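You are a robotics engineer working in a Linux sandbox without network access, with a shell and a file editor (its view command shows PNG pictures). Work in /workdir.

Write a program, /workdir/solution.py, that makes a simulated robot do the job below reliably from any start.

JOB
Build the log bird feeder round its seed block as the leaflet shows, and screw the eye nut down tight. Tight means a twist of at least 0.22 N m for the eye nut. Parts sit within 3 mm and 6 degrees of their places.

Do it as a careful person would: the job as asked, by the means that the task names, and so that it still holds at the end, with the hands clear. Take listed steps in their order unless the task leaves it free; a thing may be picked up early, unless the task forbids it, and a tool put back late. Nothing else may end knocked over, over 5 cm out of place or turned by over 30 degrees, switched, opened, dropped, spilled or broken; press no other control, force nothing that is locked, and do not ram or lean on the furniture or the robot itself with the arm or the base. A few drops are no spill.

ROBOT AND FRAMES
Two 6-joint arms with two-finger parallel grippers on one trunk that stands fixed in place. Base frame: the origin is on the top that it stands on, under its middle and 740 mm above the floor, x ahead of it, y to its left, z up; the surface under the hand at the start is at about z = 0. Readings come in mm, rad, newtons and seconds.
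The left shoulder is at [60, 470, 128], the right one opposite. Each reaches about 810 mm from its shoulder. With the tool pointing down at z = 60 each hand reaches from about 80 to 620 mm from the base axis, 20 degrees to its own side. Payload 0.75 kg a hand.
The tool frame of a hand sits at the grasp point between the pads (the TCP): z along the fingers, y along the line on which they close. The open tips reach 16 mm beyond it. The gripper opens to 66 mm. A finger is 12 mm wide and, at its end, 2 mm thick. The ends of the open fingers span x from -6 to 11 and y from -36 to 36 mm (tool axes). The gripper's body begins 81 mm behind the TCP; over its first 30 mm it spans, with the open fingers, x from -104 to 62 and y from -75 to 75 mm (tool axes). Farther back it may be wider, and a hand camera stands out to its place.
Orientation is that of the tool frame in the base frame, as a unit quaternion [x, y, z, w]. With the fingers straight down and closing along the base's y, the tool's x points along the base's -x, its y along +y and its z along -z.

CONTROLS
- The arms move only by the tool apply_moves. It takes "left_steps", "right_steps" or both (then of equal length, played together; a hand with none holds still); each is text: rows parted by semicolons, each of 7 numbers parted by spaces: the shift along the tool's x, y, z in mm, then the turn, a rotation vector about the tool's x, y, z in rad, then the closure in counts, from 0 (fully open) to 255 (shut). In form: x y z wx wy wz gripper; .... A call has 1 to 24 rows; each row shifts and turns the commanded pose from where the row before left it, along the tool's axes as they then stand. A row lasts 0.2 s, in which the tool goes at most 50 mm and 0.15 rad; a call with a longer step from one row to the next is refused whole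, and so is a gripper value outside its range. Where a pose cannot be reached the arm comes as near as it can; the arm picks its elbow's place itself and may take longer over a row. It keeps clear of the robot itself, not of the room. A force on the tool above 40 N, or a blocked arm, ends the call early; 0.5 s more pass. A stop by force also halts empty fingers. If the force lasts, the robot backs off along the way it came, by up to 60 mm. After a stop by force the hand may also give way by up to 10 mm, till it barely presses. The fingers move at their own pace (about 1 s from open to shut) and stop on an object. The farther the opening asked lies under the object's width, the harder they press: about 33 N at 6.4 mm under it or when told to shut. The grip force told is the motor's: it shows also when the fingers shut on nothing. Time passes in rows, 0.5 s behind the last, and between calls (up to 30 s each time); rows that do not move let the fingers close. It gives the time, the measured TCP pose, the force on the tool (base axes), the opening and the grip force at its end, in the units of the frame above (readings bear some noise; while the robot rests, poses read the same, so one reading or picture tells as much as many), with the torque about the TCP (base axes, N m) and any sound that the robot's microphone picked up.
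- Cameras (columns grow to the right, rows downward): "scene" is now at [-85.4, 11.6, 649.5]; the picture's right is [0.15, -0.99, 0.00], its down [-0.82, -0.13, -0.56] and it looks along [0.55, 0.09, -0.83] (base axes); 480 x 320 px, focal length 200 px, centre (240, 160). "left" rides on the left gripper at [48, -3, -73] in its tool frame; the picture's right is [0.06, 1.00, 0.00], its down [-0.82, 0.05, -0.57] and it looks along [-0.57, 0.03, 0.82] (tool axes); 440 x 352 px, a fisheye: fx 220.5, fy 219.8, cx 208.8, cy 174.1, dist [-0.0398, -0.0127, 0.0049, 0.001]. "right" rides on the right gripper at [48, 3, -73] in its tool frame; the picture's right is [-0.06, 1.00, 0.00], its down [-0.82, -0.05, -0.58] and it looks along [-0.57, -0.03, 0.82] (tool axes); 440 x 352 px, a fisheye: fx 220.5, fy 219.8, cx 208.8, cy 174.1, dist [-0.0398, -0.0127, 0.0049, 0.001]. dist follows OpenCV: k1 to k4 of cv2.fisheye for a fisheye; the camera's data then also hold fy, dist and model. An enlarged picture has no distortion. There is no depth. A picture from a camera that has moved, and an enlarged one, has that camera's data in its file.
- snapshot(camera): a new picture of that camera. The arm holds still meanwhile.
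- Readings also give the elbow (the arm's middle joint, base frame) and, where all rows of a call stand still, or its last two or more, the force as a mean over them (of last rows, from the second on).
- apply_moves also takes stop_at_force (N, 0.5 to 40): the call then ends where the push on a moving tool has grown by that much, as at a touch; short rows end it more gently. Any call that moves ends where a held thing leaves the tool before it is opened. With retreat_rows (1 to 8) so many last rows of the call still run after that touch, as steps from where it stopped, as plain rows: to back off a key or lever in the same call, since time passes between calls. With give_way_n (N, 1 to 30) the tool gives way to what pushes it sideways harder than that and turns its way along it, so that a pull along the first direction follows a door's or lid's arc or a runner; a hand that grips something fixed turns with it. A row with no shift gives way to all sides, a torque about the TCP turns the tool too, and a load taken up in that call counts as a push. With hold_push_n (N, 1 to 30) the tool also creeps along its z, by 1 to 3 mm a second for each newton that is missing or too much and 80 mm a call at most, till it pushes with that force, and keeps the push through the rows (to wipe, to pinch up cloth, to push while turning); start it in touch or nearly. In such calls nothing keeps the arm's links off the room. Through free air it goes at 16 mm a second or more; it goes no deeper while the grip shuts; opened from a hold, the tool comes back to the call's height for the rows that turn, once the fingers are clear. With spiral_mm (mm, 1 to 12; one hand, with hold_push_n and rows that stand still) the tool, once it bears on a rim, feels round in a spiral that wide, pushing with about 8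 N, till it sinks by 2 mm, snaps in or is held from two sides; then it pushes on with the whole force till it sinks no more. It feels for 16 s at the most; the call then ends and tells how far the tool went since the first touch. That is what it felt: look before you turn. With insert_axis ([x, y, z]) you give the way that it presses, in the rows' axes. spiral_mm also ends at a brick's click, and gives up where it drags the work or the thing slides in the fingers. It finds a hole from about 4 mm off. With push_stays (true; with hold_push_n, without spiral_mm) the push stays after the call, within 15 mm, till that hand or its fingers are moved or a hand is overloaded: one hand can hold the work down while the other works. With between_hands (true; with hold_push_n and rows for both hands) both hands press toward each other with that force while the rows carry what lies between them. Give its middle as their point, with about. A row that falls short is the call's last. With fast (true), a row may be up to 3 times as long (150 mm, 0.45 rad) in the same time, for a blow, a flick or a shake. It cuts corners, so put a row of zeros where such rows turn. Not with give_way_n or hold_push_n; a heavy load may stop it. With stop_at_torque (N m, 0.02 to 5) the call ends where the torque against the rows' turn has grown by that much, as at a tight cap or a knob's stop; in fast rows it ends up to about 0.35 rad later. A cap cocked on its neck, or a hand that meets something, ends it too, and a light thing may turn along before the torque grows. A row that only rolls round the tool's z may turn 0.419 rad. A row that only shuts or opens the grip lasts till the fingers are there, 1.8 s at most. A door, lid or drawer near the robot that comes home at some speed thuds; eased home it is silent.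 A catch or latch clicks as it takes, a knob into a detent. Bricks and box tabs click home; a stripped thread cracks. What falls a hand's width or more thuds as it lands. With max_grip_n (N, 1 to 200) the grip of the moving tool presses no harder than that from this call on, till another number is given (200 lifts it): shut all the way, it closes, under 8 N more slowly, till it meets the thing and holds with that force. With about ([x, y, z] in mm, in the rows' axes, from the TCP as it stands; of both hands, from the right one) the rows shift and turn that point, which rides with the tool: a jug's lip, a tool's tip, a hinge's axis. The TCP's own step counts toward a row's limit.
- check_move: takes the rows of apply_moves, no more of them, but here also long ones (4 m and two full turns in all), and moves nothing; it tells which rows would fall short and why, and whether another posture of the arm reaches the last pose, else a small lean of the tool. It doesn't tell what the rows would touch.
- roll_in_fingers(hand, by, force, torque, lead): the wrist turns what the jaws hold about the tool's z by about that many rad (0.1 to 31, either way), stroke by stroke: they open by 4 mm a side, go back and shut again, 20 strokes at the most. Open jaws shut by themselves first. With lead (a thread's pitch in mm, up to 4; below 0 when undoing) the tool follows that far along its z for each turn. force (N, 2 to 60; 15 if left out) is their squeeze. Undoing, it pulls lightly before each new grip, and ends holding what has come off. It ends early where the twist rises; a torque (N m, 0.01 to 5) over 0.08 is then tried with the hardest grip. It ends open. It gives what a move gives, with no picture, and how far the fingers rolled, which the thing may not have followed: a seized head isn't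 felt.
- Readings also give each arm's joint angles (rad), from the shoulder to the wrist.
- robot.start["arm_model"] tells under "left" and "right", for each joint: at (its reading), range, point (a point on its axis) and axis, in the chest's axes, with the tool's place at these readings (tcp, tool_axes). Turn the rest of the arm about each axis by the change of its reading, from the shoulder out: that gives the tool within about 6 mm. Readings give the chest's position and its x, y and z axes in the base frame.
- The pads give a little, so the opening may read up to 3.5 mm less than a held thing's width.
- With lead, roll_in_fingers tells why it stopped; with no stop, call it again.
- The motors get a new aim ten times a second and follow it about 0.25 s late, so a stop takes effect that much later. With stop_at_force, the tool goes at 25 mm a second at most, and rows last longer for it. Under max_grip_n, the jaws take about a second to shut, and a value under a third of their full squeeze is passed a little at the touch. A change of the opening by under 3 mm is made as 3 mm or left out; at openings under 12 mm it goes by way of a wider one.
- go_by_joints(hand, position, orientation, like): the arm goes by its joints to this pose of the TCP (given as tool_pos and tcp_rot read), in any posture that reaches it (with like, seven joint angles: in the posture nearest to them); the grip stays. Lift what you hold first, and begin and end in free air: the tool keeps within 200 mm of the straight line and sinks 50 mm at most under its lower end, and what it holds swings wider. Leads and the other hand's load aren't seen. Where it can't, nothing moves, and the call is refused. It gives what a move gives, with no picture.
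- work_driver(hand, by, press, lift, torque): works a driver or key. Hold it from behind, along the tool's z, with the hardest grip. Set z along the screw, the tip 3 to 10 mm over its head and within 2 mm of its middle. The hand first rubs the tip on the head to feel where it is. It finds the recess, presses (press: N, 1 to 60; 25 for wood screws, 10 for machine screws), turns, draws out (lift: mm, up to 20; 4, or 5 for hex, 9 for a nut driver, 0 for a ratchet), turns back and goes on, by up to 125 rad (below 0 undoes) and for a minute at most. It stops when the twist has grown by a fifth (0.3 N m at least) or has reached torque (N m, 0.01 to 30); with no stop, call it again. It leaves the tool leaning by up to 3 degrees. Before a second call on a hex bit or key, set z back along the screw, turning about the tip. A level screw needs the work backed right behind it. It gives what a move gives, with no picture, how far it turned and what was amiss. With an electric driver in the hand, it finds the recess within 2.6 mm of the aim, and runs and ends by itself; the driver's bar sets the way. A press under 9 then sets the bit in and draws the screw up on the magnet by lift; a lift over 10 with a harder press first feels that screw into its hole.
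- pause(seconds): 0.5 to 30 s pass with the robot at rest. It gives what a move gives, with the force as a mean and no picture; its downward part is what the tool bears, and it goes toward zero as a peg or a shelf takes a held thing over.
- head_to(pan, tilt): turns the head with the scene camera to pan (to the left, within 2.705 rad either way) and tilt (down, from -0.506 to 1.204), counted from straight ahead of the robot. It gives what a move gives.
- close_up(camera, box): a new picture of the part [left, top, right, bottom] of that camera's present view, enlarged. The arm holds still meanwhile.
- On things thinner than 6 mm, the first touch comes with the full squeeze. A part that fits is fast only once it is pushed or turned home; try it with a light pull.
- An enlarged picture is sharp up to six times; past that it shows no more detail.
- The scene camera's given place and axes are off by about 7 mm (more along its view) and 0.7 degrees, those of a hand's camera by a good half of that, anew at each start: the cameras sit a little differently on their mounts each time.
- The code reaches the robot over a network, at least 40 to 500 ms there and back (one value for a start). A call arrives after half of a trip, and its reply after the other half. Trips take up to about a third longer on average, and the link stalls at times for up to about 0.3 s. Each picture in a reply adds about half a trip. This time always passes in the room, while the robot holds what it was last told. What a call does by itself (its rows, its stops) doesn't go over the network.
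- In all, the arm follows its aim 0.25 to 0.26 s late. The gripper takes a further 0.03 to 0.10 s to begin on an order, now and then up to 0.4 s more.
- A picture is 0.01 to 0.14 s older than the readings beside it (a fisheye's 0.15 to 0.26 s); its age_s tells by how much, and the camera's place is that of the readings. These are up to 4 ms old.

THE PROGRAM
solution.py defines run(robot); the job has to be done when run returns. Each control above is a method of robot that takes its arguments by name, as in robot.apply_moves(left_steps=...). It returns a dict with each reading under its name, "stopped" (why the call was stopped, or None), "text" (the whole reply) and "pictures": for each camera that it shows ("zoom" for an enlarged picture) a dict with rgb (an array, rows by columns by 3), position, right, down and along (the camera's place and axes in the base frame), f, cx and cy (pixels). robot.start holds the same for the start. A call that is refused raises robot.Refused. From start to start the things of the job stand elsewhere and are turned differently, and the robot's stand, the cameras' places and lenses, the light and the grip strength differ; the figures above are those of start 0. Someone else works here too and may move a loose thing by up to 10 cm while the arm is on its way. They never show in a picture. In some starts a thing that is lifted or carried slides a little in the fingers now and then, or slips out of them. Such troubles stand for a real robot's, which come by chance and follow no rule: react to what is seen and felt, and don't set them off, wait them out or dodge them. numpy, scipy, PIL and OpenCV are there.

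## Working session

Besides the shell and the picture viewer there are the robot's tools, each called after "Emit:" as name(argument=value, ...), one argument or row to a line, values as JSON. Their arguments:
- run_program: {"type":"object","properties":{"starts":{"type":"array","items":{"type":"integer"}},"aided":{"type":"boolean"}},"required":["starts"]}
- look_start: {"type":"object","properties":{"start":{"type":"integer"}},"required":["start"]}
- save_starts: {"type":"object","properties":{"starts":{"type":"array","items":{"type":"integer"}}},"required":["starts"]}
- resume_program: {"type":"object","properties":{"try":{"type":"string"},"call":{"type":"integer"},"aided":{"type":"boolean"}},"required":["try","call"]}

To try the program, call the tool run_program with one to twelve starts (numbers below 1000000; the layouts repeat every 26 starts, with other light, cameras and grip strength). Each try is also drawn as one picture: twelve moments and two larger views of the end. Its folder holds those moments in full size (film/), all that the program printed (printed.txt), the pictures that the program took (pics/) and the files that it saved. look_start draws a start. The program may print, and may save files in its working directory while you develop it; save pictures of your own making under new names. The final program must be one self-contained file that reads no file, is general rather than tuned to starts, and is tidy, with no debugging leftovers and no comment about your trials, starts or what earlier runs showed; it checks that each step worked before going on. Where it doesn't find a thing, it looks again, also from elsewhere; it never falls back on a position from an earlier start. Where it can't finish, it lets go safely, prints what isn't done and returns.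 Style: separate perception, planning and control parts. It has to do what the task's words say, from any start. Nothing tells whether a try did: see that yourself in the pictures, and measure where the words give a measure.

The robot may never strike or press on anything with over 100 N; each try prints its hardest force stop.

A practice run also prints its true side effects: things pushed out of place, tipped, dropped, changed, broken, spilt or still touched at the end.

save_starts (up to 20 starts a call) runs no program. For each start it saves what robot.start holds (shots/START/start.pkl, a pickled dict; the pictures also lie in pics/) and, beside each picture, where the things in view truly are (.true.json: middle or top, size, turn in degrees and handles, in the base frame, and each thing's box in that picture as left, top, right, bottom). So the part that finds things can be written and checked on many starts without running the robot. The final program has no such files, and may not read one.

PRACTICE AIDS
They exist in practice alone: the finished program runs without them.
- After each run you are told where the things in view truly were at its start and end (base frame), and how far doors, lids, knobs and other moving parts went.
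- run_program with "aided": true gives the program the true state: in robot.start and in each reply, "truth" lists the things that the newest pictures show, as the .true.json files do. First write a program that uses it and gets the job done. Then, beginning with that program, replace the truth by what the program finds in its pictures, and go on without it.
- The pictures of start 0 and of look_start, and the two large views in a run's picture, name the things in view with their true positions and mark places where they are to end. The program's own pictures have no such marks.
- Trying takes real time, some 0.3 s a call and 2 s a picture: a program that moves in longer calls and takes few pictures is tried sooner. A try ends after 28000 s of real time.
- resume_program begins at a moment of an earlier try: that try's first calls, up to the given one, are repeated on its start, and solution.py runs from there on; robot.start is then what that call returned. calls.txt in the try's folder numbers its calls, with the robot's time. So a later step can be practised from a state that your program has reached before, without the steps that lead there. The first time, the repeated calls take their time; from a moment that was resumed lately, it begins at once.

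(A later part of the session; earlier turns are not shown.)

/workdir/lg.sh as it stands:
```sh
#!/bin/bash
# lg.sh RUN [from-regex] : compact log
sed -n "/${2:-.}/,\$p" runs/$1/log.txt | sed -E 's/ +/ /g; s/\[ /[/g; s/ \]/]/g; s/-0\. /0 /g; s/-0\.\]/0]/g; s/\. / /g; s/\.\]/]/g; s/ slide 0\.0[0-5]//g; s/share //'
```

Emit:
run_program(
  starts=[80,89,87,91,95,101,85,86],
  aided=true,
)

```text
start 80: the program ran to its end; ended at 2070 s after 1129 calls; force stops 0; side effects: none; picture: runs/042_start80/film.png
truly, at the start (base frame, mm): feeder floor middle [447.0, 12.0, 103.0], turned 88.0 degrees; notched log middle [598.0, -336.0, 26.0], turned 90.0 degrees; notched log middle [598.0, -184.0, 26.0], turned 90.0 degrees; notched log middle [554.0, -336.0, 26.0], turned 90.0 degrees; notched log middle [554.0, -184.0, 26.0], turned 90.0 degrees; notched log middle [510.0, -336.0, 26.0], turned 90.0 degrees; notched log middle [510.0, -184.0, 26.0], turned 90.0 degrees; notched log middle [466.0, -336.0, 26.0], turned 90.0 degrees; notched log middle [466.0, -184.0, 26.0], turned 90.0 degrees; notched log middle [422.0, -336.0, 26.0], turned 90.0 degrees; notched log middle [422.0, -184.0, 26.0], turned 90.0 degrees; seed block middle [700.0, 167.0, 26.0], turned -83.0 degrees; gable middle [458.0, 149.0, 46.0], turned 177.0 degrees; gable middle [461.0, 193.0, 46.0], turned 177.0 degrees; feeder roof middle [412.0, 348.0, 47.0], turned 87.0 degrees; copper collar middle [598.0, 251.0, 16.0], turned 87.0 degrees
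truly, at the end (base frame, mm): feeder floor middle [458.0, 9.0, 103.0], turned 73.0 degrees; notched log middle [444.0, -34.0, 99.0], turned -18.0 degrees; notched log middle [472.0, 52.0, 98.0], turned -18.0 degrees; notched log middle [501.0, -5.0, 82.0], turned 72.0 degrees; notched log middle [415.0, 22.0, 83.0], turned 72.0 degrees; notched log middle [472.0, 52.0, 67.0], turned 163.0 degrees; notched log middle [472.0, 52.0, 35.0], turned -17.0 degrees; notched log middle [416.0, 23.0, 51.0], turned 72.0 degrees; notched log middle [445.0, -34.0, 67.0], turned -17.0 degrees; notched log middle [445.0, -34.0, 35.0], turned 163.0 degrees; notched log middle [502.0, -4.0, 51.0], turned 73.0 degrees; seed block middle [456.0, 8.0, 53.0], turned 49.0 degrees; gable middle [415.0, 23.0, 134.0], turned 72.0 degrees; feeder roof middle [458.0, 9.0, 151.0], turned 72.0 degrees; copper collar middle [457.0, 10.0, 192.0], turned 82.0 degrees; eye nut middle [458.0, 9.0, 219.0], turned -74.0 degrees
c898 Trouble: the eye nut is not where it was
c955 Trouble: the eye nut is not where it was
c1010 Trouble: the eye nut is not where it was
c1129 The feeder is built and the eye nut is tight.
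c1129 t 2070 real 4005

start 89: the program ran to its end; ended at 2803 s after 1542 calls; force stops 0; side effects: none; picture: runs/042_start89/film.png
truly, at the start (base frame, mm): feeder floor middle [465.0, 16.0, 103.0], turned 87.0 degrees; notched log middle [598.0, -336.0, 26.0], turned 90.0 degrees; notched log middle [598.0, -184.0, 26.0], turned 90.0 degrees; notched log middle [554.0, -336.0, 26.0], turned 90.0 degrees; notched log middle [554.0, -184.0, 26.0], turned 90.0 degrees; notched log middle [510.0, -336.0, 26.0], turned 90.0 degrees; notched log middle [510.0, -184.0, 26.0], turned 90.0 degrees; notched log middle [466.0, -336.0, 26.0], turned 90.0 degrees; notched log middle [466.0, -184.0, 26.0], turned 90.0 degrees; notched log middle [422.0, -336.0, 26.0], turned 90.0 degrees; notched log middle [342.0, -159.0, 11.0], turned -85.0 degrees; seed block middle [631.0, 205.0, 49.0], turned 67.0 degrees; gable middle [465.0, 160.0, 46.0], turned 180.0 degrees; gable middle [500.0, 228.0, 42.0], turned 178.0 degrees; feeder roof middle [405.0, 392.0, 42.0], turned 25.0 degrees; copper collar middle [598.0, 270.0, 16.0], turned 90.0 degrees
truly, at the end (base frame, mm): feeder floor middle [472.0, 13.0, 103.0], turned 68.0 degrees; notched log middle [454.0, -31.0, 99.0], turned -22.0 degrees; notched log middle [513.0, -5.0, 83.0], turned 68.0 degrees; notched log middle [489.0, 55.0, 35.0], turned 158.0 degrees; notched log middle [489.0, 54.0, 67.0], turned 158.0 degrees; notched log middle [456.0, -29.0, 35.0], turned -22.0 degrees; notched log middle [456.0, -29.0, 67.0], turned 159.0 degrees; notched log middle [515.0, -4.0, 51.0], turned 68.0 degrees; notched log middle [431.0, 29.0, 51.0], turned 68.0 degrees; notched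 log middle [488.0, 53.0, 98.0], turned -22.0 degrees; notched log middle [430.0, 28.0, 83.0], turned 68.0 degrees; seed block middle [472.0, 13.0, 53.0], turned 98.0 degrees; gable middle [429.0, 28.0, 134.0], turned 68.0 degrees; feeder roof middle [471.0, 12.0, 151.0], turned 68.0 degrees; copper collar middle [470.0, 13.0, 192.0], turned 21.0 degrees; eye nut middle [472.0, 13.0, 219.0], turned 66.0 degrees
c830 Trouble: the eye nut is not where it was
c848 Trouble: the eye nut is not where it was
c865 Trouble: the eye nut is not where it was
c994 Trouble: the eye nut is not where it was
c1050 Trouble: the eye nut is not where it was
c1191 Trouble: the eye nut is not where it was
c1208 Trouble: the eye nut is not where it was
c1356 Trouble: the eye nut is not where it was
c1376 Trouble: the eye nut is not where it was
c1431 Trouble: the eye nut is not where it was
c1449 Trouble: the eye nut is not where it was
c1542 The feeder is built and the eye nut is tight.
c1542 t 2802 real 5636

start 87: the program ran to its end; ended at 3087 s after 1586 calls; force stops 0; side effects: none; picture: runs/042_start87/film.png
truly, at the start (base frame, mm): feeder floor middle [419.0, -54.0, 103.0], turned 91.0 degrees; notched log middle [548.0, -386.0, 26.0], turned 90.0 degrees; notched log middle [548.0, -234.0, 26.0], turned 90.0 degrees; notched log middle [504.0, -386.0, 26.0], turned 90.0 degrees; notched log middle [504.0, -234.0, 26.0], turned 90.0 degrees; notched log middle [460.0, -386.0, 26.0], turned 90.0 degrees; notched log middle [460.0, -234.0, 26.0], turned 90.0 degrees; notched log middle [416.0, -386.0, 26.0], turned 90.0 degrees; notched log middle [416.0, -234.0, 26.0], turned 90.0 degrees; notched log middle [372.0, -386.0, 26.0], turned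 90.0 degrees; notched log middle [372.0, -234.0, 26.0], turned 90.0 degrees; seed block middle [534.0, 132.0, 49.0], turned 88.0 degrees; gable middle [400.0, 117.0, 46.0], turned 178.0 degrees; gable middle [402.0, 161.0, 46.0], turned 178.0 degrees; feeder roof middle [406.0, 333.0, 47.0], turned -76.0 degrees; copper collar middle [570.0, 349.0, 16.0], turned 119.0 degrees
truly, at the end (base frame, mm): feeder floor middle [419.0, -54.0, 103.0], turned 91.0 degrees; notched log middle [420.0, -99.0, 35.0], turned 1.0 degrees; notched log middle [420.0, -99.0, 67.0], turned 0.0 degrees; notched log middle [419.0, -9.0, 99.0], turned 0.0 degrees; notched log middle [420.0, -99.0, 99.0], turned 0.0 degrees; notched log middle [375.0, -54.0, 83.0], turned -90.0 degrees; notched log middle [375.0, -54.0, 51.0], turned 90.0 degrees; notched log middle [420.0, -9.0, 67.0], turned -179.0 degrees; notched log middle [419.0, -8.0, 35.0], turned -179.0 degrees; seed block middle [418.0, -54.0, 53.0], turned 130.0 degrees; gable middle [374.0, -53.0, 134.0], turned 90.0 degrees; feeder roof middle [420.0, -53.0, 151.0], turned 90.0 degrees; copper collar middle [419.0, -54.0, 192.0], turned 26.0 degrees; eye nut middle [582.0, 283.0, 13.0], turned 63.0 degrees; lamp battery middle [220.0, -770.0, 141.0], turned 94.0 degrees; feeder log board middle [460.0, -310.0, 9.0], turned 90.0 degrees
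c283 Trouble: a part has slipped from the right hand
c592 Trouble: need at least one array to concatenate
c675 Trouble: no eye nut is to be found
c732 Trouble: the right arm has fallen short
c822 Trouble: no eye nut is to be found
c921 Trouble: no eye nut is to be found
c1019 Trouble: the left camera does not show things where they should be
c1118 Trouble: no eye nut is to be found
c1207 Trouble: no eye nut is to be found
c1296 Trouble: no eye nut is to be found
c1390 Trouble: no eye nut is to be found
c1485 Trouble: no eye nut is to be found
c1585 Trouble: no eye nut is to be found
c1586 Not done. Still to be put in place: 1 x eye nut; then the eye nut has to be tightened.
c1586 t 3087 real 4424

start 91: the program ran to its end; ended at 1473 s after 1023 calls; force stops 0; side effects: lf eye is still touched; picture: runs/042_start91/film.png
truly, at the start (base frame, mm): feeder floor middle [488.0, 57.0, 103.0], turned 93.0 degrees; notched log middle [598.0, -286.0, 26.0], turned 90.0 degrees; notched log middle [598.0, -134.0, 26.0], turned 90.0 degrees; notched log middle [554.0, -286.0, 26.0], turned 90.0 degrees; notched log middle [554.0, -134.0, 26.0], turned 90.0 degrees; notched log middle [510.0, -286.0, 26.0], turned 90.0 degrees; notched log middle [510.0, -134.0, 26.0], turned 90.0 degrees; notched log middle [466.0, -286.0, 26.0], turned 90.0 degrees; notched log middle [466.0, -134.0, 26.0], turned 90.0 degrees; notched log middle [422.0, -286.0, 26.0], turned 90.0 degrees; notched log middle [422.0, -134.0, 26.0], turned 90.0 degrees; seed block middle [701.0, 218.0, 26.0], turned -95.0 degrees; gable middle [457.0, 202.0, 46.0], turned 178.0 degrees; gable middle [458.0, 246.0, 46.0], turned 178.0 degrees; feeder roof middle [467.0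, 384.0, 48.0], turned 88.0 degrees; copper collar middle [593.0, 309.0, 16.0], turned 88.0 degrees
truly, at the end (base frame, mm): feeder floor middle [491.0, 57.0, 103.0], turned 92.0 degrees; notched log middle [494.0, 13.0, 99.0], turned 3.0 degrees; notched log middle [490.0, 102.0, 99.0], turned -177.0 degrees; notched log middle [490.0, 103.0, 35.0], turned -178.0 degrees; notched log middle [448.0, 56.0, 83.0], turned 92.0 degrees; notched log middle [493.0, 13.0, 35.0], turned 3.0 degrees; notched log middle [495.0, 13.0, 67.0], turned 2.0 degrees; notched log middle [491.0, 103.0, 67.0], turned 2.0 degrees; notched log middle [447.0, 56.0, 51.0], turned 92.0 degrees; gable middle [447.0, 56.0, 134.0], turned 93.0 degrees; feeder roof middle [492.0, 58.0, 151.0], turned 93.0 degrees; eye nut middle [491.0, 57.0, 225.0], turned -172.0 degrees; lamp battery middle [270.0, -670.0, 141.0], turned 94.0 degrees; bird feeder leaflet middle [249.0, 1.0, 133.0], turned 86.0 degrees; battery charger middle [440.0, -730.0, 150.0], turned -90.0 degrees; feeder log board middle [510.0, -210.0, 9.0], turned 90.0 degrees
c775 Trouble: no eye nut is to be found
c1022 Trouble: the left arm has fallen short
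c1023 Trouble: no free path for the left arm
c1023 Trouble: no free path for the left arm
c1023 Trouble: no free path for the left arm
c1023 Trouble: no free path for the left arm
c1023 Trouble: no free path for the left arm
c1023 Trouble: no free path for the left arm
c1023 Trouble: no free path for the left arm
c1023 Trouble: no free path for the left arm
c1023 Trouble: no free path for the left arm
c1023 Trouble: no free path for the left arm
c1023 Trouble: no free path for the left arm
c1023 Trouble: no free path for the left arm
c1023 Trouble: no free path for the left arm
c1023 Trouble: no free path for the left arm
c1023 Not done. Still to be put in place: 1 x eye nut; then the eye nut has to be tightened.
c1023 t 1473 real 3134

start 95: the program ran to its end; ended at 2208 s after 1238 calls; force stops 0; side effects: none; picture: runs/042_start95/film.png
truly, at the start (base frame, mm): feeder floor middle [429.0, 61.0, 103.0], turned 92.0 degrees; notched log middle [548.0, -286.0, 26.0], turned 90.0 degrees; notched log middle [548.0, -134.0, 26.0], turned 90.0 degrees; notched log middle [504.0, -286.0, 26.0], turned 90.0 degrees; notched log middle [504.0, -134.0, 26.0], turned 90.0 degrees; notched log middle [460.0, -286.0, 26.0], turned 90.0 degrees; notched log middle [460.0, -134.0, 26.0], turned 90.0 degrees; notched log middle [416.0, -286.0, 26.0], turned 90.0 degrees; notched log middle [416.0, -134.0, 26.0], turned 90.0 degrees; notched log middle [372.0, -286.0, 26.0], turned 90.0 degrees; notched log middle [372.0, -134.0, 26.0], turned 90.0 degrees; seed block middle [524.0, 563.0, 27.0], turned -173.0 degrees; gable middle [400.0, 214.0, 46.0], turned 178.0 degrees; gable middle [401.0, 258.0, 46.0], turned 178.0 degrees; feeder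 roof middle [350.0, 385.0, 48.0], turned -93.0 degrees; copper collar middle [555.0, 319.0, 16.0], turned -24.0 degrees
truly, at the end (base frame, mm): feeder floor middle [454.0, 60.0, 103.0], turned 75.0 degrees; notched log middle [468.0, 104.0, 98.0], turned -15.0 degrees; notched log middle [443.0, 17.0, 35.0], turned -15.0 degrees; notched log middle [443.0, 18.0, 99.0], turned -15.0 degrees; notched log middle [444.0, 18.0, 67.0], turned -15.0 degrees; notched log middle [468.0, 105.0, 67.0], turned -15.0 degrees; notched log middle [412.0, 73.0, 83.0], turned 74.0 degrees; notched log middle [412.0, 73.0, 51.0], turned 75.0 degrees; notched log middle [467.0, 104.0, 35.0], turned 165.0 degrees; seed block middle [455.0, 61.0, 53.0], turned 129.0 degrees; gable middle [412.0, 74.0, 134.0], turned 74.0 degrees; feeder roof middle [454.0, 62.0, 151.0], turned -106.0 degrees; copper collar middle [453.0, 62.0, 192.0], turned 121.0 degrees; eye nut middle [454.0, 61.0, 219.0], turned -33.0 degrees; lamp battery middle [220.0, -670.0, 141.0], turned 94.0 degrees; battery charger middle [390.0, -730.0, 150.0], turned -90.0 degrees
c900 Trouble: the eye nut is not where it was
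c1076 Trouble: the eye nut is not where it was
c1094 Trouble: the eye nut is not where it was
c1112 Trouble: the eye nut is not where it was
c1129 Trouble: the eye nut is not where it was
c1148 Trouble: the eye nut is not where it was
c1167 Trouble: the eye nut is not where it was
c1185 Trouble: the eye nut is not where it was
c1204 Trouble: the eye nut is not where it was
c1238 The feeder is built and the eye nut is tight.
c1238 t 2208 real 4145

start 101: the program ran to its end; ended at 4197 s after 2176 calls; force stops 0; side effects: none; picture: runs/042_start101/film.png
truly, at the start (base frame, mm): feeder floor middle [478.0, 61.0, 103.0], turned 90.0 degrees; notched log middle [598.0, -286.0, 26.0], turned 90.0 degrees; notched log middle [598.0, -134.0, 26.0], turned 90.0 degrees; notched log middle [554.0, -286.0, 26.0], turned 90.0 degrees; notched log middle [554.0, -134.0, 26.0], turned 90.0 degrees; notched log middle [510.0, -286.0, 26.0], turned 90.0 degrees; notched log middle [510.0, -134.0, 26.0], turned 90.0 degrees; notched log middle [466.0, -286.0, 26.0], turned 90.0 degrees; notched log middle [466.0, -134.0, 26.0], turned 90.0 degrees; notched log middle [422.0, -286.0, 26.0], turned 90.0 degrees; notched log middle [324.0, -221.0, 11.0], turned -125.0 degrees; seed block middle [692.0, 205.0, 26.0], turned -87.0 degrees; gable middle [455.0, 210.0, 46.0], turned 179.0 degrees; gable middle [456.0, 254.0, 46.0], turned 179.0 degrees; feeder roof middle [412.0, 442.0, 43.0], turned -105.0 degrees; eye nut middle [602.0, 396.0, 18.0], turned -102.0 degrees
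truly, at the end (base frame, mm): feeder floor middle [477.0, 65.0, 103.0], turned 89.0 degrees; notched log middle [479.0, 110.0, 99.0], turned 179.0 degrees; notched log middle [477.0, 21.0, 35.0], turned -1.0 degrees; notched log middle [434.0, 66.0, 83.0], turned 88.0 degrees; notched log middle [478.0, 21.0, 67.0], turned -1.0 degrees; notched log middle [480.0, 111.0, 67.0], turned -1.0 degrees; notched log middle [433.0, 67.0, 51.0], turned 89.0 degrees; notched log middle [479.0, 111.0, 35.0], turned -1.0 degrees; notched log middle [477.0, 20.0, 99.0], turned -1.0 degrees; seed block middle [476.0, 64.0, 53.0], turned 13.0 degrees; gable middle [433.0, 65.0, 134.0], turned 90.0 degrees; feeder roof middle [479.0, 65.0, 151.0], turned -91.0 degrees; copper collar middle [476.0, 66.0, 192.0], turned 66.0 degrees; eye nut middle [477.0, 65.0, 224.0], turned 108.0 degrees; lamp battery middle [270.0, -670.0, 141.0], turned 94.0 degrees; battery charger middle [440.0, -730.0, 150.0], turned -90.0 degrees
uble: the eye nut is not where it was
c1137 Trouble: the eye nut is not where it was
c1158 Trouble: the eye nut is not where it was
c1176 Trouble: the eye nut is not where it was
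c1193 Trouble: the eye nut is not where it was
c1214 Trouble: the eye nut is not where it was
c1232 Trouble: the eye nut is not where it was
c1253 Trouble: the eye nut is not where it was
c1273 Trouble: the eye nut is not where it was
c1294 Trouble: the eye nut is not where it was
c1315 Trouble: the eye nut is not where it was
c1335 Trouble: the eye nut is not where it was
c1355 Trouble: the eye nut is not where it was
c1375 Trouble: the eye nut is not where it was
c1396 Trouble: the eye nut is not where it was
c1417 Trouble: the eye nut is not where it was
c1435 Trouble: the eye nut is not where it was
c1456 Trouble: the eye nut is not where it was
c1473 Trouble: the eye nut is not where it was
c1490 Trouble: the eye nut is not where it was
c1510 Trouble: the eye nut is not where it was
c1530 Trouble: the eye nut is not where it was
c1550 Trouble: the eye nut is not where it was
c1571 Trouble: the eye nut is not where it was
c1605 Trouble: the eye nut is not where it was
c1663 Trouble: the eye nut is not where it was
c1681 Trouble: the eye nut is not where it was
c1702 Trouble: the eye nut is not where it was
c1723 Trouble: the eye nut is not where it was
c1741 Trouble: the eye nut is not where it was
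c1762 Trouble: the eye nut is not where it was
c1782 Trouble: the eye nut is not where it was
c1803 Trouble: the eye nut is not where it was
c1820 Trouble: the eye nut is not where it was
c1837 Trouble: the eye nut is not where it was
c1854 Trouble: the eye nut is not where it was
c1875 Trouble: the eye nut is not where it was
c1895 Trouble: the eye nut is not where it was
c1913 Trouble: the eye nut is not where it was
c1934 Trouble: the eye nut is not where it was
c1955 Trouble: the eye nut is not where it was
c1975 Trouble: the eye nut is not where it was
c1996 Trouble: the eye nut is not where it was
c2017 Trouble: the eye nut is not where it was
c2037 Trouble: the eye nut is not where it was
c2055 Trouble: the eye nut is not where it was
c2075 Trouble: the eye nut is not where it was
c2094 Trouble: the eye nut is not where it was
c2115 Trouble: the eye nut is not where it was
c2135 Trouble: the eye nut is not where it was
c2153 Trouble: the eye nut is not where it was
c2173 Trouble: the eye nut is not where it was
c2176 Not done: the eye nut is not tight.
c2176 t 4197 real 5544

start 85: the program ran to its end; ended at 2628 s after 1658 calls; force stops 0; side effects: none; picture: runs/042_start85/film.png
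truly, at the start (base frame, mm): feeder floor middle [423.0, -44.0, 103.0], turned 90.0 degrees; notched log middle [548.0, -386.0, 26.0], turned 90.0 degrees; notched log middle [548.0, -234.0, 26.0], turned 90.0 degrees; notched log middle [504.0, -386.0, 26.0], turned 90.0 degrees; notched log middle [504.0, -234.0, 26.0], turned 90.0 degrees; notched log middle [460.0, -386.0, 26.0], turned 90.0 degrees; notched log middle [460.0, -234.0, 26.0], turned 90.0 degrees; notched log middle [416.0, -386.0, 26.0], turned 90.0 degrees; notched log middle [416.0, -234.0, 26.0], turned 90.0 degrees; notched log middle [372.0, -386.0, 26.0], turned 90.0 degrees; notched log middle [309.0, -335.0, 11.0], turned -102.0 degrees; seed block middle [622.0, 42.0, 26.0], turned -141.0 degrees; gable middle [415.0, 110.0, 46.0], turned -180.0 degrees; gable middle [415.0, 154.0, 46.0], turned -180.0 degrees; feeder roof middle [404.0, 347.0, 45.0], turned -112.0 degrees; copper collar middle [441.0, 198.0, 16.0], turned 8.0 degrees
truly, at the end (base frame, mm): feeder floor middle [461.0, -54.0, 103.0], turned 73.0 degrees; notched log middle [506.0, -67.0, 51.0], turned 73.0 degrees; notched log middle [507.0, -67.0, 83.0], turned 74.0 degrees; notched log middle [451.0, -97.0, 67.0], turned -17.0 degrees; notched log middle [476.0, -11.0, 98.0], turned -16.0 degrees; notched log middle [452.0, -97.0, 99.0], turned 164.0 degrees; notched log middle [476.0, -11.0, 67.0], turned -16.0 degrees; notched log middle [421.0, -42.0, 83.0], turned -107.0 degrees; notched log middle [420.0, -41.0, 51.0], turned 73.0 degrees; notched log middle [449.0, -97.0, 35.0], turned 163.0 degrees; notched log middle [475.0, -11.0, 35.0], turned 163.0 degrees; seed block middle [460.0, -54.0, 53.0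], turned 108.0 degrees; gable middle [421.0, -42.0, 134.0], turned 74.0 degrees; feeder roof middle [461.0, -53.0, 151.0], turned -106.0 degrees; copper collar middle [460.0, -54.0, 192.0], turned 155.0 degrees; eye nut middle [461.0, -54.0, 219.0], turned -5.0 degrees
c719 Trouble: need at least one array to concatenate
c835 Trouble: the eye nut is not where it was
c870 Trouble: the eye nut is not where it was
c918 Trouble: the eye nut is not where it was
c952 Trouble: the eye nut is not where it was
c985 Trouble: the eye nut is not where it was
c1046 Trouble: the eye nut is not where it was
c1658 The feeder is built and the eye nut is tight.
c1658 t 2628 real 5364

start 86: the program ran to its end; ended at 1139 s after 765 calls; force stops 0; side effects: lf eye is still touched; picture: runs/042_start86/film.png
truly, at the start (base frame, mm): feeder floor middle [490.0, 38.0, 103.0], turned 90.0 degrees; notched log middle [598.0, -336.0, 26.0], turned 90.0 degrees; notched log middle [598.0, -184.0, 26.0], turned 90.0 degrees; notched log middle [554.0, -336.0, 26.0], turned 90.0 degrees; notched log middle [554.0, -184.0, 26.0], turned 90.0 degrees; notched log middle [510.0, -336.0, 26.0], turned 90.0 degrees; notched log middle [510.0, -184.0, 26.0], turned 90.0 degrees; notched log middle [466.0, -336.0, 26.0], turned 90.0 degrees; notched log middle [466.0, -184.0, 26.0], turned 90.0 degrees; notched log middle [422.0, -336.0, 26.0], turned 90.0 degrees; notched log middle [422.0, -184.0, 26.0], turned 90.0 degrees; seed block middle [599.0, 189.0, 49.0], turned 88.0 degrees; gable middle [466.0, 173.0, 46.0], turned 178.0 degrees; gable middle [467.0, 217.0, 46.0], turned 178.0 degrees; feeder roof middle [476.0, 355.0, 48.0], turned 88.0 degrees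; copper collar middle [591.0, 300.0, 16.0], turned 118.0 degrees
truly, at the end (base frame, mm): feeder floor middle [519.0, -3.0, 103.0], turned 89.0 degrees; notched log middle [519.0, -50.0, 99.0], turned 178.0 degrees; notched log middle [522.0, 40.0, 99.0], turned 178.0 degrees; notched log middle [476.0, -4.0, 83.0], turned 88.0 degrees; notched log middle [475.0, -2.0, 51.0], turned 89.0 degrees; notched log middle [522.0, 41.0, 67.0], turned 178.0 degrees; notched log middle [521.0, 42.0, 35.0], turned -1.0 degrees; notched log middle [519.0, -49.0, 67.0], turned -1.0 degrees; notched log middle [519.0, -48.0, 35.0], turned 179.0 degrees; gable middle [475.0, -4.0, 134.0], turned 89.0 degrees; feeder roof middle [520.0, -5.0, 151.0], turned 89.0 degrees; copper collar middle [520.0, -3.0, 192.0], turned 136.0 degrees; eye nut middle [310.0, 478.0, 276.0], turned 89.0 degrees; lamp battery middle [270.0, -720.0, 141.0], turned 94.0 degrees; battery charger middle [440.0, -780.0, 150.0], turned -90.0 degrees; kitchen scale middle [120.0, -780.0, 129.0], turned 180.0 degrees
c506 Trouble: the fingers have not closed on the collar
c601 Trouble: the eye nut is not where it was
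c703 Trouble: the left camera does not show things where they should be
c711 Trouble: there is no place to lay the eye nut down
c717 Trouble: there is no place to lay the eye nut down
c723 Trouble: there is no place to lay the eye nut down
c729 Trouble: there is no place to lay the eye nut down
c735 Trouble: there is no place to lay the eye nut down
c741 Trouble: there is no place to lay the eye nut down
c747 Trouble: there is no place to lay the eye nut down
c753 Trouble: there is no place to lay the eye nut down
c759 Trouble: there is no place to lay the eye nut down
c765 Trouble: there is no place to lay the eye nut down
c765 Trouble: there is no place to lay the eye nut down
c765 Trouble: there is no place to lay the eye nut down
c765 Trouble: there is no place to lay the eye nut down
c765 Not done. Still to be put in place: 1 x eye nut; then the eye nut has to be tightened.
c765 t 1118 real 2158
```

```bash
cd /workdir; cp -r src src_042; for s in 80 89 87 91 95 101 85 86; do echo -n "$s dips: "; grep -E "^take (seed|roof|collar|eye)|    dip" runs/042_start$s/log.txt | sed -E 's/^take (....).*/|\1/; s/ *dip ([-0-9.]+) moved \[.* ([-0-9.]+) *\]/\1>\2/' | tr '\n' ' ' | cut -c1-330; echo; done; ./lg.sh 042_start101 'take eye' | cut -c1-210 | sed -n '1,48p'
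```

```text
80 dips: |seed 12.2>-13.2 |roof 12.5>-9.9 |coll 11.7>-8.7 |eye  9.3>-6.1 -8.0>0.1 0.0>-0. 

89 dips: |seed 12.3>-11.8 |roof 12.3>-13.9 |coll 11.1>-12.5 |eye  8.3>-3.9 -8.0>0.1 0.0>-0. 

87 dips: |seed 10.4>-7.3 |roof 12.1>-11.3 |coll 12.9>-12.8 

91 dips: |seed 11.9>-10.9 |roof 10.7>-4. -7.6>7.8 12.0>-11.9 |coll 11.8>-11.5 |eye  8.4>-2.8 -2.3>2.9 8.1>-3.5 -4.9>0. 8.4>-3.4 -4.7>5.8 9.1>-4.1 -5.1>6.4 8.5>-0.7 -1.9>-0.2 

95 dips: |seed 12.6>-15.9 |roof 11.8>-7.8 |coll 11.8>-9.7 |eye  7.6>-5.2 -8.0>-0.1 0.0>-0.8 

101 dips: |seed |seed 12.5>-15.7 -17.1>18.9 11.8>-12.7 |roof 11.5>-12.4 |coll 11.7>-11.2 |eye  8.1>-4.8 -8.0>-0.5 0.0>-0.1 

85 dips: |seed 11.3>-11.9 |roof 13.5>-0.6 -0.6>0.4 12.5>-3.6 -4.2>3.5 10.3>-19.8 |coll 12.9>-13.6 |eye  |eye  |eye  |eye  |eye  |eye  |eye  7.2>-5. -8.0>-0.4 0.0>-0.3 

86 dips: |seed 12.0>-10.6 |roof 12.0>-9.8 |coll |coll 12.5>-15.1 |eye  |eye  7.7>-3.1 -8.0>4.9 

take eye nut cost 3.0 left [628.6 378.5 23.3 -102.4 4.3 101.7] [621.5 379.1 35.5 165.6 25.6 175.2] w 18.0
 L141 c774 l 0.74/1731 0.60/998 hand [0.7 0.1 -0.7 -0.1 -0.1 -0.4] tgt [0.9 0.5 -1.2 0 0.1 -0.2] fl [0 0 0] Terr [4.5 -0.5 0.1] yaw -1 tilt 102/101
 grip left 17.2 18.0
 L142 c783 l 0.82/2393 0.78/576 hand [1.2 0.5 0.5 0 -0.1 0] held [1.2 -0.7 -0.1 0.5 -2.1 -1.6] fl [0.8 -0.2 0.3] T none
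 L143 c786 l 0.79/1719 0.93/128 0.70/782 hand [-0.1 0 0.1 -0.1 0 0] held [0 -0.2 -0.3 1.3 -0.3 0.2] tgt [0.7 0.3 0 0 0 0] fl [0.7 0.3 0] Terr [0 0 -0.1] yaw 0 tilt 0/0
 L144 c788 l 0.80/1711 0.94/128 0.72/782 hand [0 0 0.1 0 0 0] held [0 0 0 0.7 0 0] tgt [0 -0.1 0 0 0 0] fl [0 -0.1 0] Terr [0 0 -0.1] yaw 0 tilt 0/0
 sighted [('roof', array([-1.2, -2 , 187.9, 90.2, -0.2, -2])), ('collar', array([0.5, 0.8, 188.5, 30 , -0.4, -0.1]))]
 L145 c792 l 0.69/3142 0.66/1238 hand [-0.4 -1.9 -0.1 0.1 0 0.1] held [0.1 -0.1 -0.2 0.6 0.1 0.1] fl [-0.9 -2 -0.6] T none slide 0.06[0.2 0 1.7 1 -5.9 0] BEST [0 0 0 0 0.1 0.1] 0.69
 misfit align [[-1.1, -1.7, 3.4]]
 L146 c802 l 0.69/3106 0.67/1228 hand [-0.2 -0.5 -0.3 0.1 0 0.1] held [0 0 0 0 0.1 -0.1] fl [0.1 -0.4 -0.1] T none
 misfit align [[-0.0, 0.1, 3.1]]
 misfit enter [[-0.3, 0.4, 3.1]]
 dip 8.1 moved [0.7 -1.1 -4.8]
 L147 c806 l 0.66/3345 0.66/1276 hand [-0.1 -0.3 -0.5 0.1 0.1 0] held [0 0 -0.3 1 0.4 -0.4] fl [0 -0.7 0.2] T none
 misfit enter [[0.1, -0.5, -2.2]]
 dip -8.0 moved [-0.9 0.8 -0.5]
 dip 0.0 moved [0.1 0.2 -0.1]
CP 811 stage 0 try 1 t 1468 real 2465
 L148 c817 r 0.66/2612 0.45/640 hand [-0.5 -1.6 1.3 -0.1 0.2 -0.1] tgt [1.6 2.3 -0.2 0 0 1.1] fl [1.5 2.4 -0.1] T none 
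PRINT c817 Trouble: the eye nut is not where it was
CP 817 stage 0 try 2 t 1485 real 2483
survey c 819
rack[511,-221,0,179,0,0] | loor[484,51,0,90,0,0] | flet[305,93,0,2,0,0] | tray[509,328,0,-2,0,0]
check eye nut
 L149 c829 l 0.56/5140 0.56/670 hand [-0.7 -2.1 0.7 0.5 -0.2 0.2] tgt [-1 -1.7 1.1 -0.3 0 6.9] fl [-0.9 -3.1 0] T none BEST [0 0 0.1 0 0 0] 0.55
 judged eye nut True 0.55 [0 0 0 0 0 0] SEAT T none
 L150 c834 r 0.65/2440 0.60/795 hand [-0.2 -0.6 0 -0.1 0.1 0] tgt [0.8 1.1 -1.2 0 0 1.1] fl [0.7 1.4 -0.3] T none 
 L151 c837 r 0.61/2305 0.53/652 hand [-0.1 0.2 0.3 -0.1 0 0] tgt [0.3 -0.7 -0.1 0.1 0 -0.3] fl [0.3 -0.5 -0.1] T none 
 grip right 6.0 25.9
stroke [-0.28, -0.18, -0.12] z 203.1 floor [484.6 48.9 89.5] [([481.0, 62.0, 103.0], 90.0)]
CP 848 stage 0 try 3 t 1542 real 2575
 L152 c853 l 0.65/2509 0.57/690 hand [-0.2 -0.9 1.3 0.8 0.2 0.3] tgt [1.1 0.9 0.6 0.1 0 6.3] fl [1.1 1 0.8] T none 
 L153 c856 l 0.68/2598 0.51/801 hand [-0.3 -0.3 1.1 0.1 0 0.2] tgt [-0.9 0.2 -0.2 0 0 -0.9] fl [-1 0.1 0.3] T none 
 grip left 6.0 26.2
stroke [-0.12, -0.2, -0.33, -0.05] z 203.3 floor [484.7 50.1 90.6] [([480.0, 61.0, 103.0], 90.0)]
CP 867 stage 0 try 4 t 1580 real 2651
 L154 c872 l 0.41/3817 0.30/760 hand [0.4 2.1 2.1 -1.2 0.1 0.3] tgt [-3.1 -0.1 0 0 -0.1 -8.3] fl [-2.6 0 -0.4] T none 
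PRINT c872 Trouble: the eye nut is not where it was
CP 872 stage 0 try 5 t 1590 real 2662
survey c 875
rack[511,-221,0,179,0,0] | loor[480,52,0,89,1,0] | flet[305,93,0,2,0,0] | tray[509,328,0,-2,0,0]
check eye nut
 L155 c886 l 0.66/4812 0.65/771 hand [-1.1 -3.9 -0.3 0.7 -0.1 0.1] tgt [-0.2 -2.8 1.3 -0.5 -0.3 10.9] fl [-0.1 -4.4 0.2] T none BEST [0 0 0 0 -0.1 0] 0.66
 judged eye nut True 0.66 [0 0 0 0 0 0] SEAT T none
 L156 c890 l 0.47/3098 0.42/777 hand [-0.2 -2 -0.4 -0.7 0.1 0.1] tgt [0.9 -2.2 -1.2 0 0 -2] fl [0.8 -2.5 -0.4] T none 
PRINT c890 Trouble: the eye nut is not where it was
CP 890 stage 0 try 6 t 1620 real 2692
survey c 893
```

```bash
cd /workdir/runs/042_start101; python3 - <<'EOF'
import cv2,numpy as np
ims=[cv2.imread(f) for f in ('L154_0.jpg','L154_1.jpg','L156_1.jpg','L148_1.jpg')]
ims=[cv2.resize(i,(int(i.shape[1]*480/i.shape[0]),480)) for i in ims]
w=max(ims[0].shape[1]+ims[1].shape[1],ims[2].shape[1]+ims[3].shape[1]);M=np.zeros((960,w,3),np.uint8)
a=np.hstack(ims[:2]);b=np.hstack(ims[2:]);M[:480,:a.shape[1]]=a;M[480:,:b.shape[1]]=b
cv2.imwrite('/workdir/m.png',M)
EOF
```

```text
(no output)
```

View /workdir/m.png

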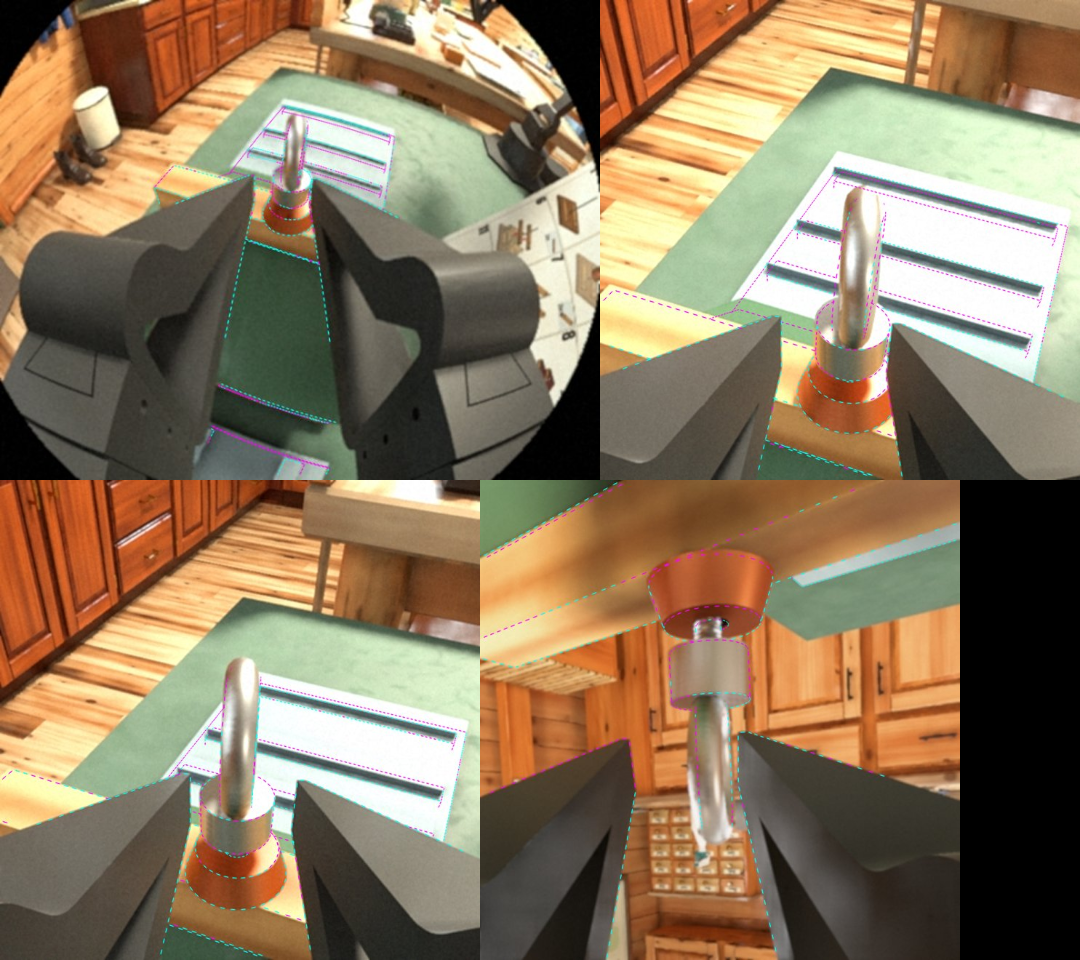

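```bash
cd /workdir; ./lg.sh 042_start87 'judged collar' | cut -c1-190 | grep -v "^rack" | sed -n '1,24p'; echo; ./lg.sh 042_start85 'judged collar' | cut -c1-190 | grep -v "^rack\|^CP\|^survey\|^ *File\|^ *return\|^ *\^" | sed -n '14,44p'
```

```text
 judged collar True 0.75 [0.2 -0.3 1.5 0.1 -0.5 0.1] SEAT Terr [0 0 0.5] yaw 35 tilt 0/0
CP 568 stage 1 try 1 t 937 real 1705
explore eye nut [581.4 289.6 15] left [555.5 291.2 99.7 -179.2 15.1 -179.6]
 L108 c572 l 0.88/493 hand [-0.7 0.3 -0.6 0 0.1 0.2] fl [0 0 0] 
 -> []
survey c 574
explore eye nut [581.4 289.6 20] left [557 330.9 132.5 120.3 14 -179.2]
 L109 c583 l 0.83/519 hand [-0.3 1.1 0.2 0.1 0.1 0.1] fl [-0.1 -0.2 0] 
 -> []
explore eye nut [600 300 20] left [592.2 346.1 141.1 99.9 15 179.7]
 L110 c587 l 0.72/1015 hand [0.1 1.6 -0.3 0 0 0.1] fl [-0.4 0.3 0.2] 
 -> [(array([471.5, -564.2, 10.8, 26.4, -0.4, 97.9]), False)]
explore eye nut [481 -583.1 7.8] right [461.2 -549.3 66.8 120.2 29.3 -178.9]
 L111 c592 r None hand [0 0 0 0 0 0] fl [0 0 0] 
PRINT c592 Trouble: need at least one array to concatenate
Traceback (most recent call last):
 File "solution.py", line 2574, in attempt
 action(*arguments)
 ~~~~~~^^^^^^^^^^^^
 File "solution.py", line 2785, in new
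 r=old(self,*a,**k)
 File "solution.py", line 2599, in advance
 self.deliver(self.holder() or self.fetch(kind, seat), seat)
 ~~~~~~~~~~^^^^^^^^^^^^

PRINT c835 Trouble: the eye nut is not where it was
explore eye nut [531.1 299.2 32.8] left [487.6 334.4 82.1 -39 -44.1 178.6]
 L127 c847 l 0.74/954 hand [-0.5 0.2 -0.6 0.2 0 0] fl [0.8 0.3 -0.3] 
 -> [(array([361.5, 128.5, 28.8, -19.2, -0.5, 109.1]), False)]
explore eye nut [354.9 109.4 21.8] left [399.7 147.3 80.2 -139.1 -43.8 178.9]
 L128 c851 l 0.62/1453 hand [-0.7 0.7 -0.5 -0.2 -0.1 0.1] fl [0.9 -0.1 -0.3] 
 -> []
explore eye nut [540.4 301.3 23.2] left [536.1 276 88.8 -100 15.4 179]
 L129 c862 l 0.79/390 hand [-0.4 0.4 0.3 0.1 0 0.1] fl [0 0 0] 
 L130 c865 l 0.83/1662 0.78/845 hand [0.3 -0.1 -0.1 0 0 0] tgt [-0.1 -0.5 0.7 -0.7 0.3 -0.1] fl [0 0 0] T none
 -> [(array([530.8, 297 , 11.8, 90.6, 0 , 0.1]), np.True_)]
take eye nut cost 4.8 left [530.8 297 11.8 90.6 0 0.1] [530.9 299.5 44.1 90.8 50 -179.8] w 7.0
 L131 c870 l 0.54/2553 0.42/810 hand [-0.4 0.6 -0.2 0.1 0.1 0] tgt [0.2 1.2 -0.4 -0.5 0 -0.6] fl [0.7 -0.2 -0.5] T none slide 0.16[11.9 -9 0 0 0 -24] BEST [0 0 0 0 0 0] 0.42
PRINT c870 Trouble: the eye nut is not where it was
explore eye nut [531.1 298.5 32.7] left [544.6 323.2 98 60.3 15.1 -178.9]
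 L132 c881 l 0.60/2188 hand [0 -0.4 0.4 0 0 0.1] fl [0.9 0.4 -0.5] 
 -> [(array([511.9, -427.2, 27.9, 175.8, -0.1, 100.1]), False)]
explore eye nut [513.5 -406.2 24.2] right [500.3 -426.8 102 -120.2 14.3 179.4]
 L133 c886 r 0.70/1476 hand [-0.9 0.1 0 0 0 0] fl [-0.3 -0.3 -0.1] 
 -> [(array([545.8, -218.6, 26.8, -112.4, -2.3, 98.2]), False)]
explore eye nut [526.2 -210.7 23.7] right [527.2 -234.3 109.2 -79.7 15.1 179.8]
 L134 c890 r 0.64/2660 hand [0.2 -0.2 -0.4 -0.2 0.2 0.1] fl [0.4 -0.5 0] 
 -> [(array([532 , 304.3, 10.7, -88 , -0.7, 0.2]), False)]
explore eye nut [531.9 304.5 32.1] left [503.7 352.9 84.7 -59.8 -44.9 179.1]
 L135 c896 l 0.70/865 hand [-0.3 -0.2 -0.3 0 0 0.1] fl [-0.3 0.7 -0.1] 
 -> [(array([363.6, 130.4, 28.8, -32.4, 2.2, 106.4]), False)]
explore eye nut [352.5 113.2 22.7] left [397.6 150.1 82.4 -138.8 -44.4 179.2]
 L136 c900 l 0.57/1486 hand [-0.7 0.5 0.5 -0.3 -0.1 0] fl [0.7 0 0] 
 -> []
explore eye nut [542 302.1 21.7] left [527.6 324.1 90.8 120.3 14.4 -179.4]
 L137 c911 l 0.73/437 hand [0 -0.3 -0.2 0 0 0] fl [0 0 0] 
```

```bash
cd /workdir; python3 - <<'EOF'
import cv2,numpy as np
fs=['042_start87/L108_0','042_start87/L109_0','042_start85/L127_0','042_start85/L132_0','042_start85/L131_1','042_start85/L130_1']
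ims=[cv2.resize(cv2.imread(f'runs/{f}.jpg'),(450,360)) for f in fs]
cv2.imwrite('m.png',np.vstack([np.hstack(ims[:3]),np.hstack(ims[3:])]))
EOF
```

```text
(no output)
```

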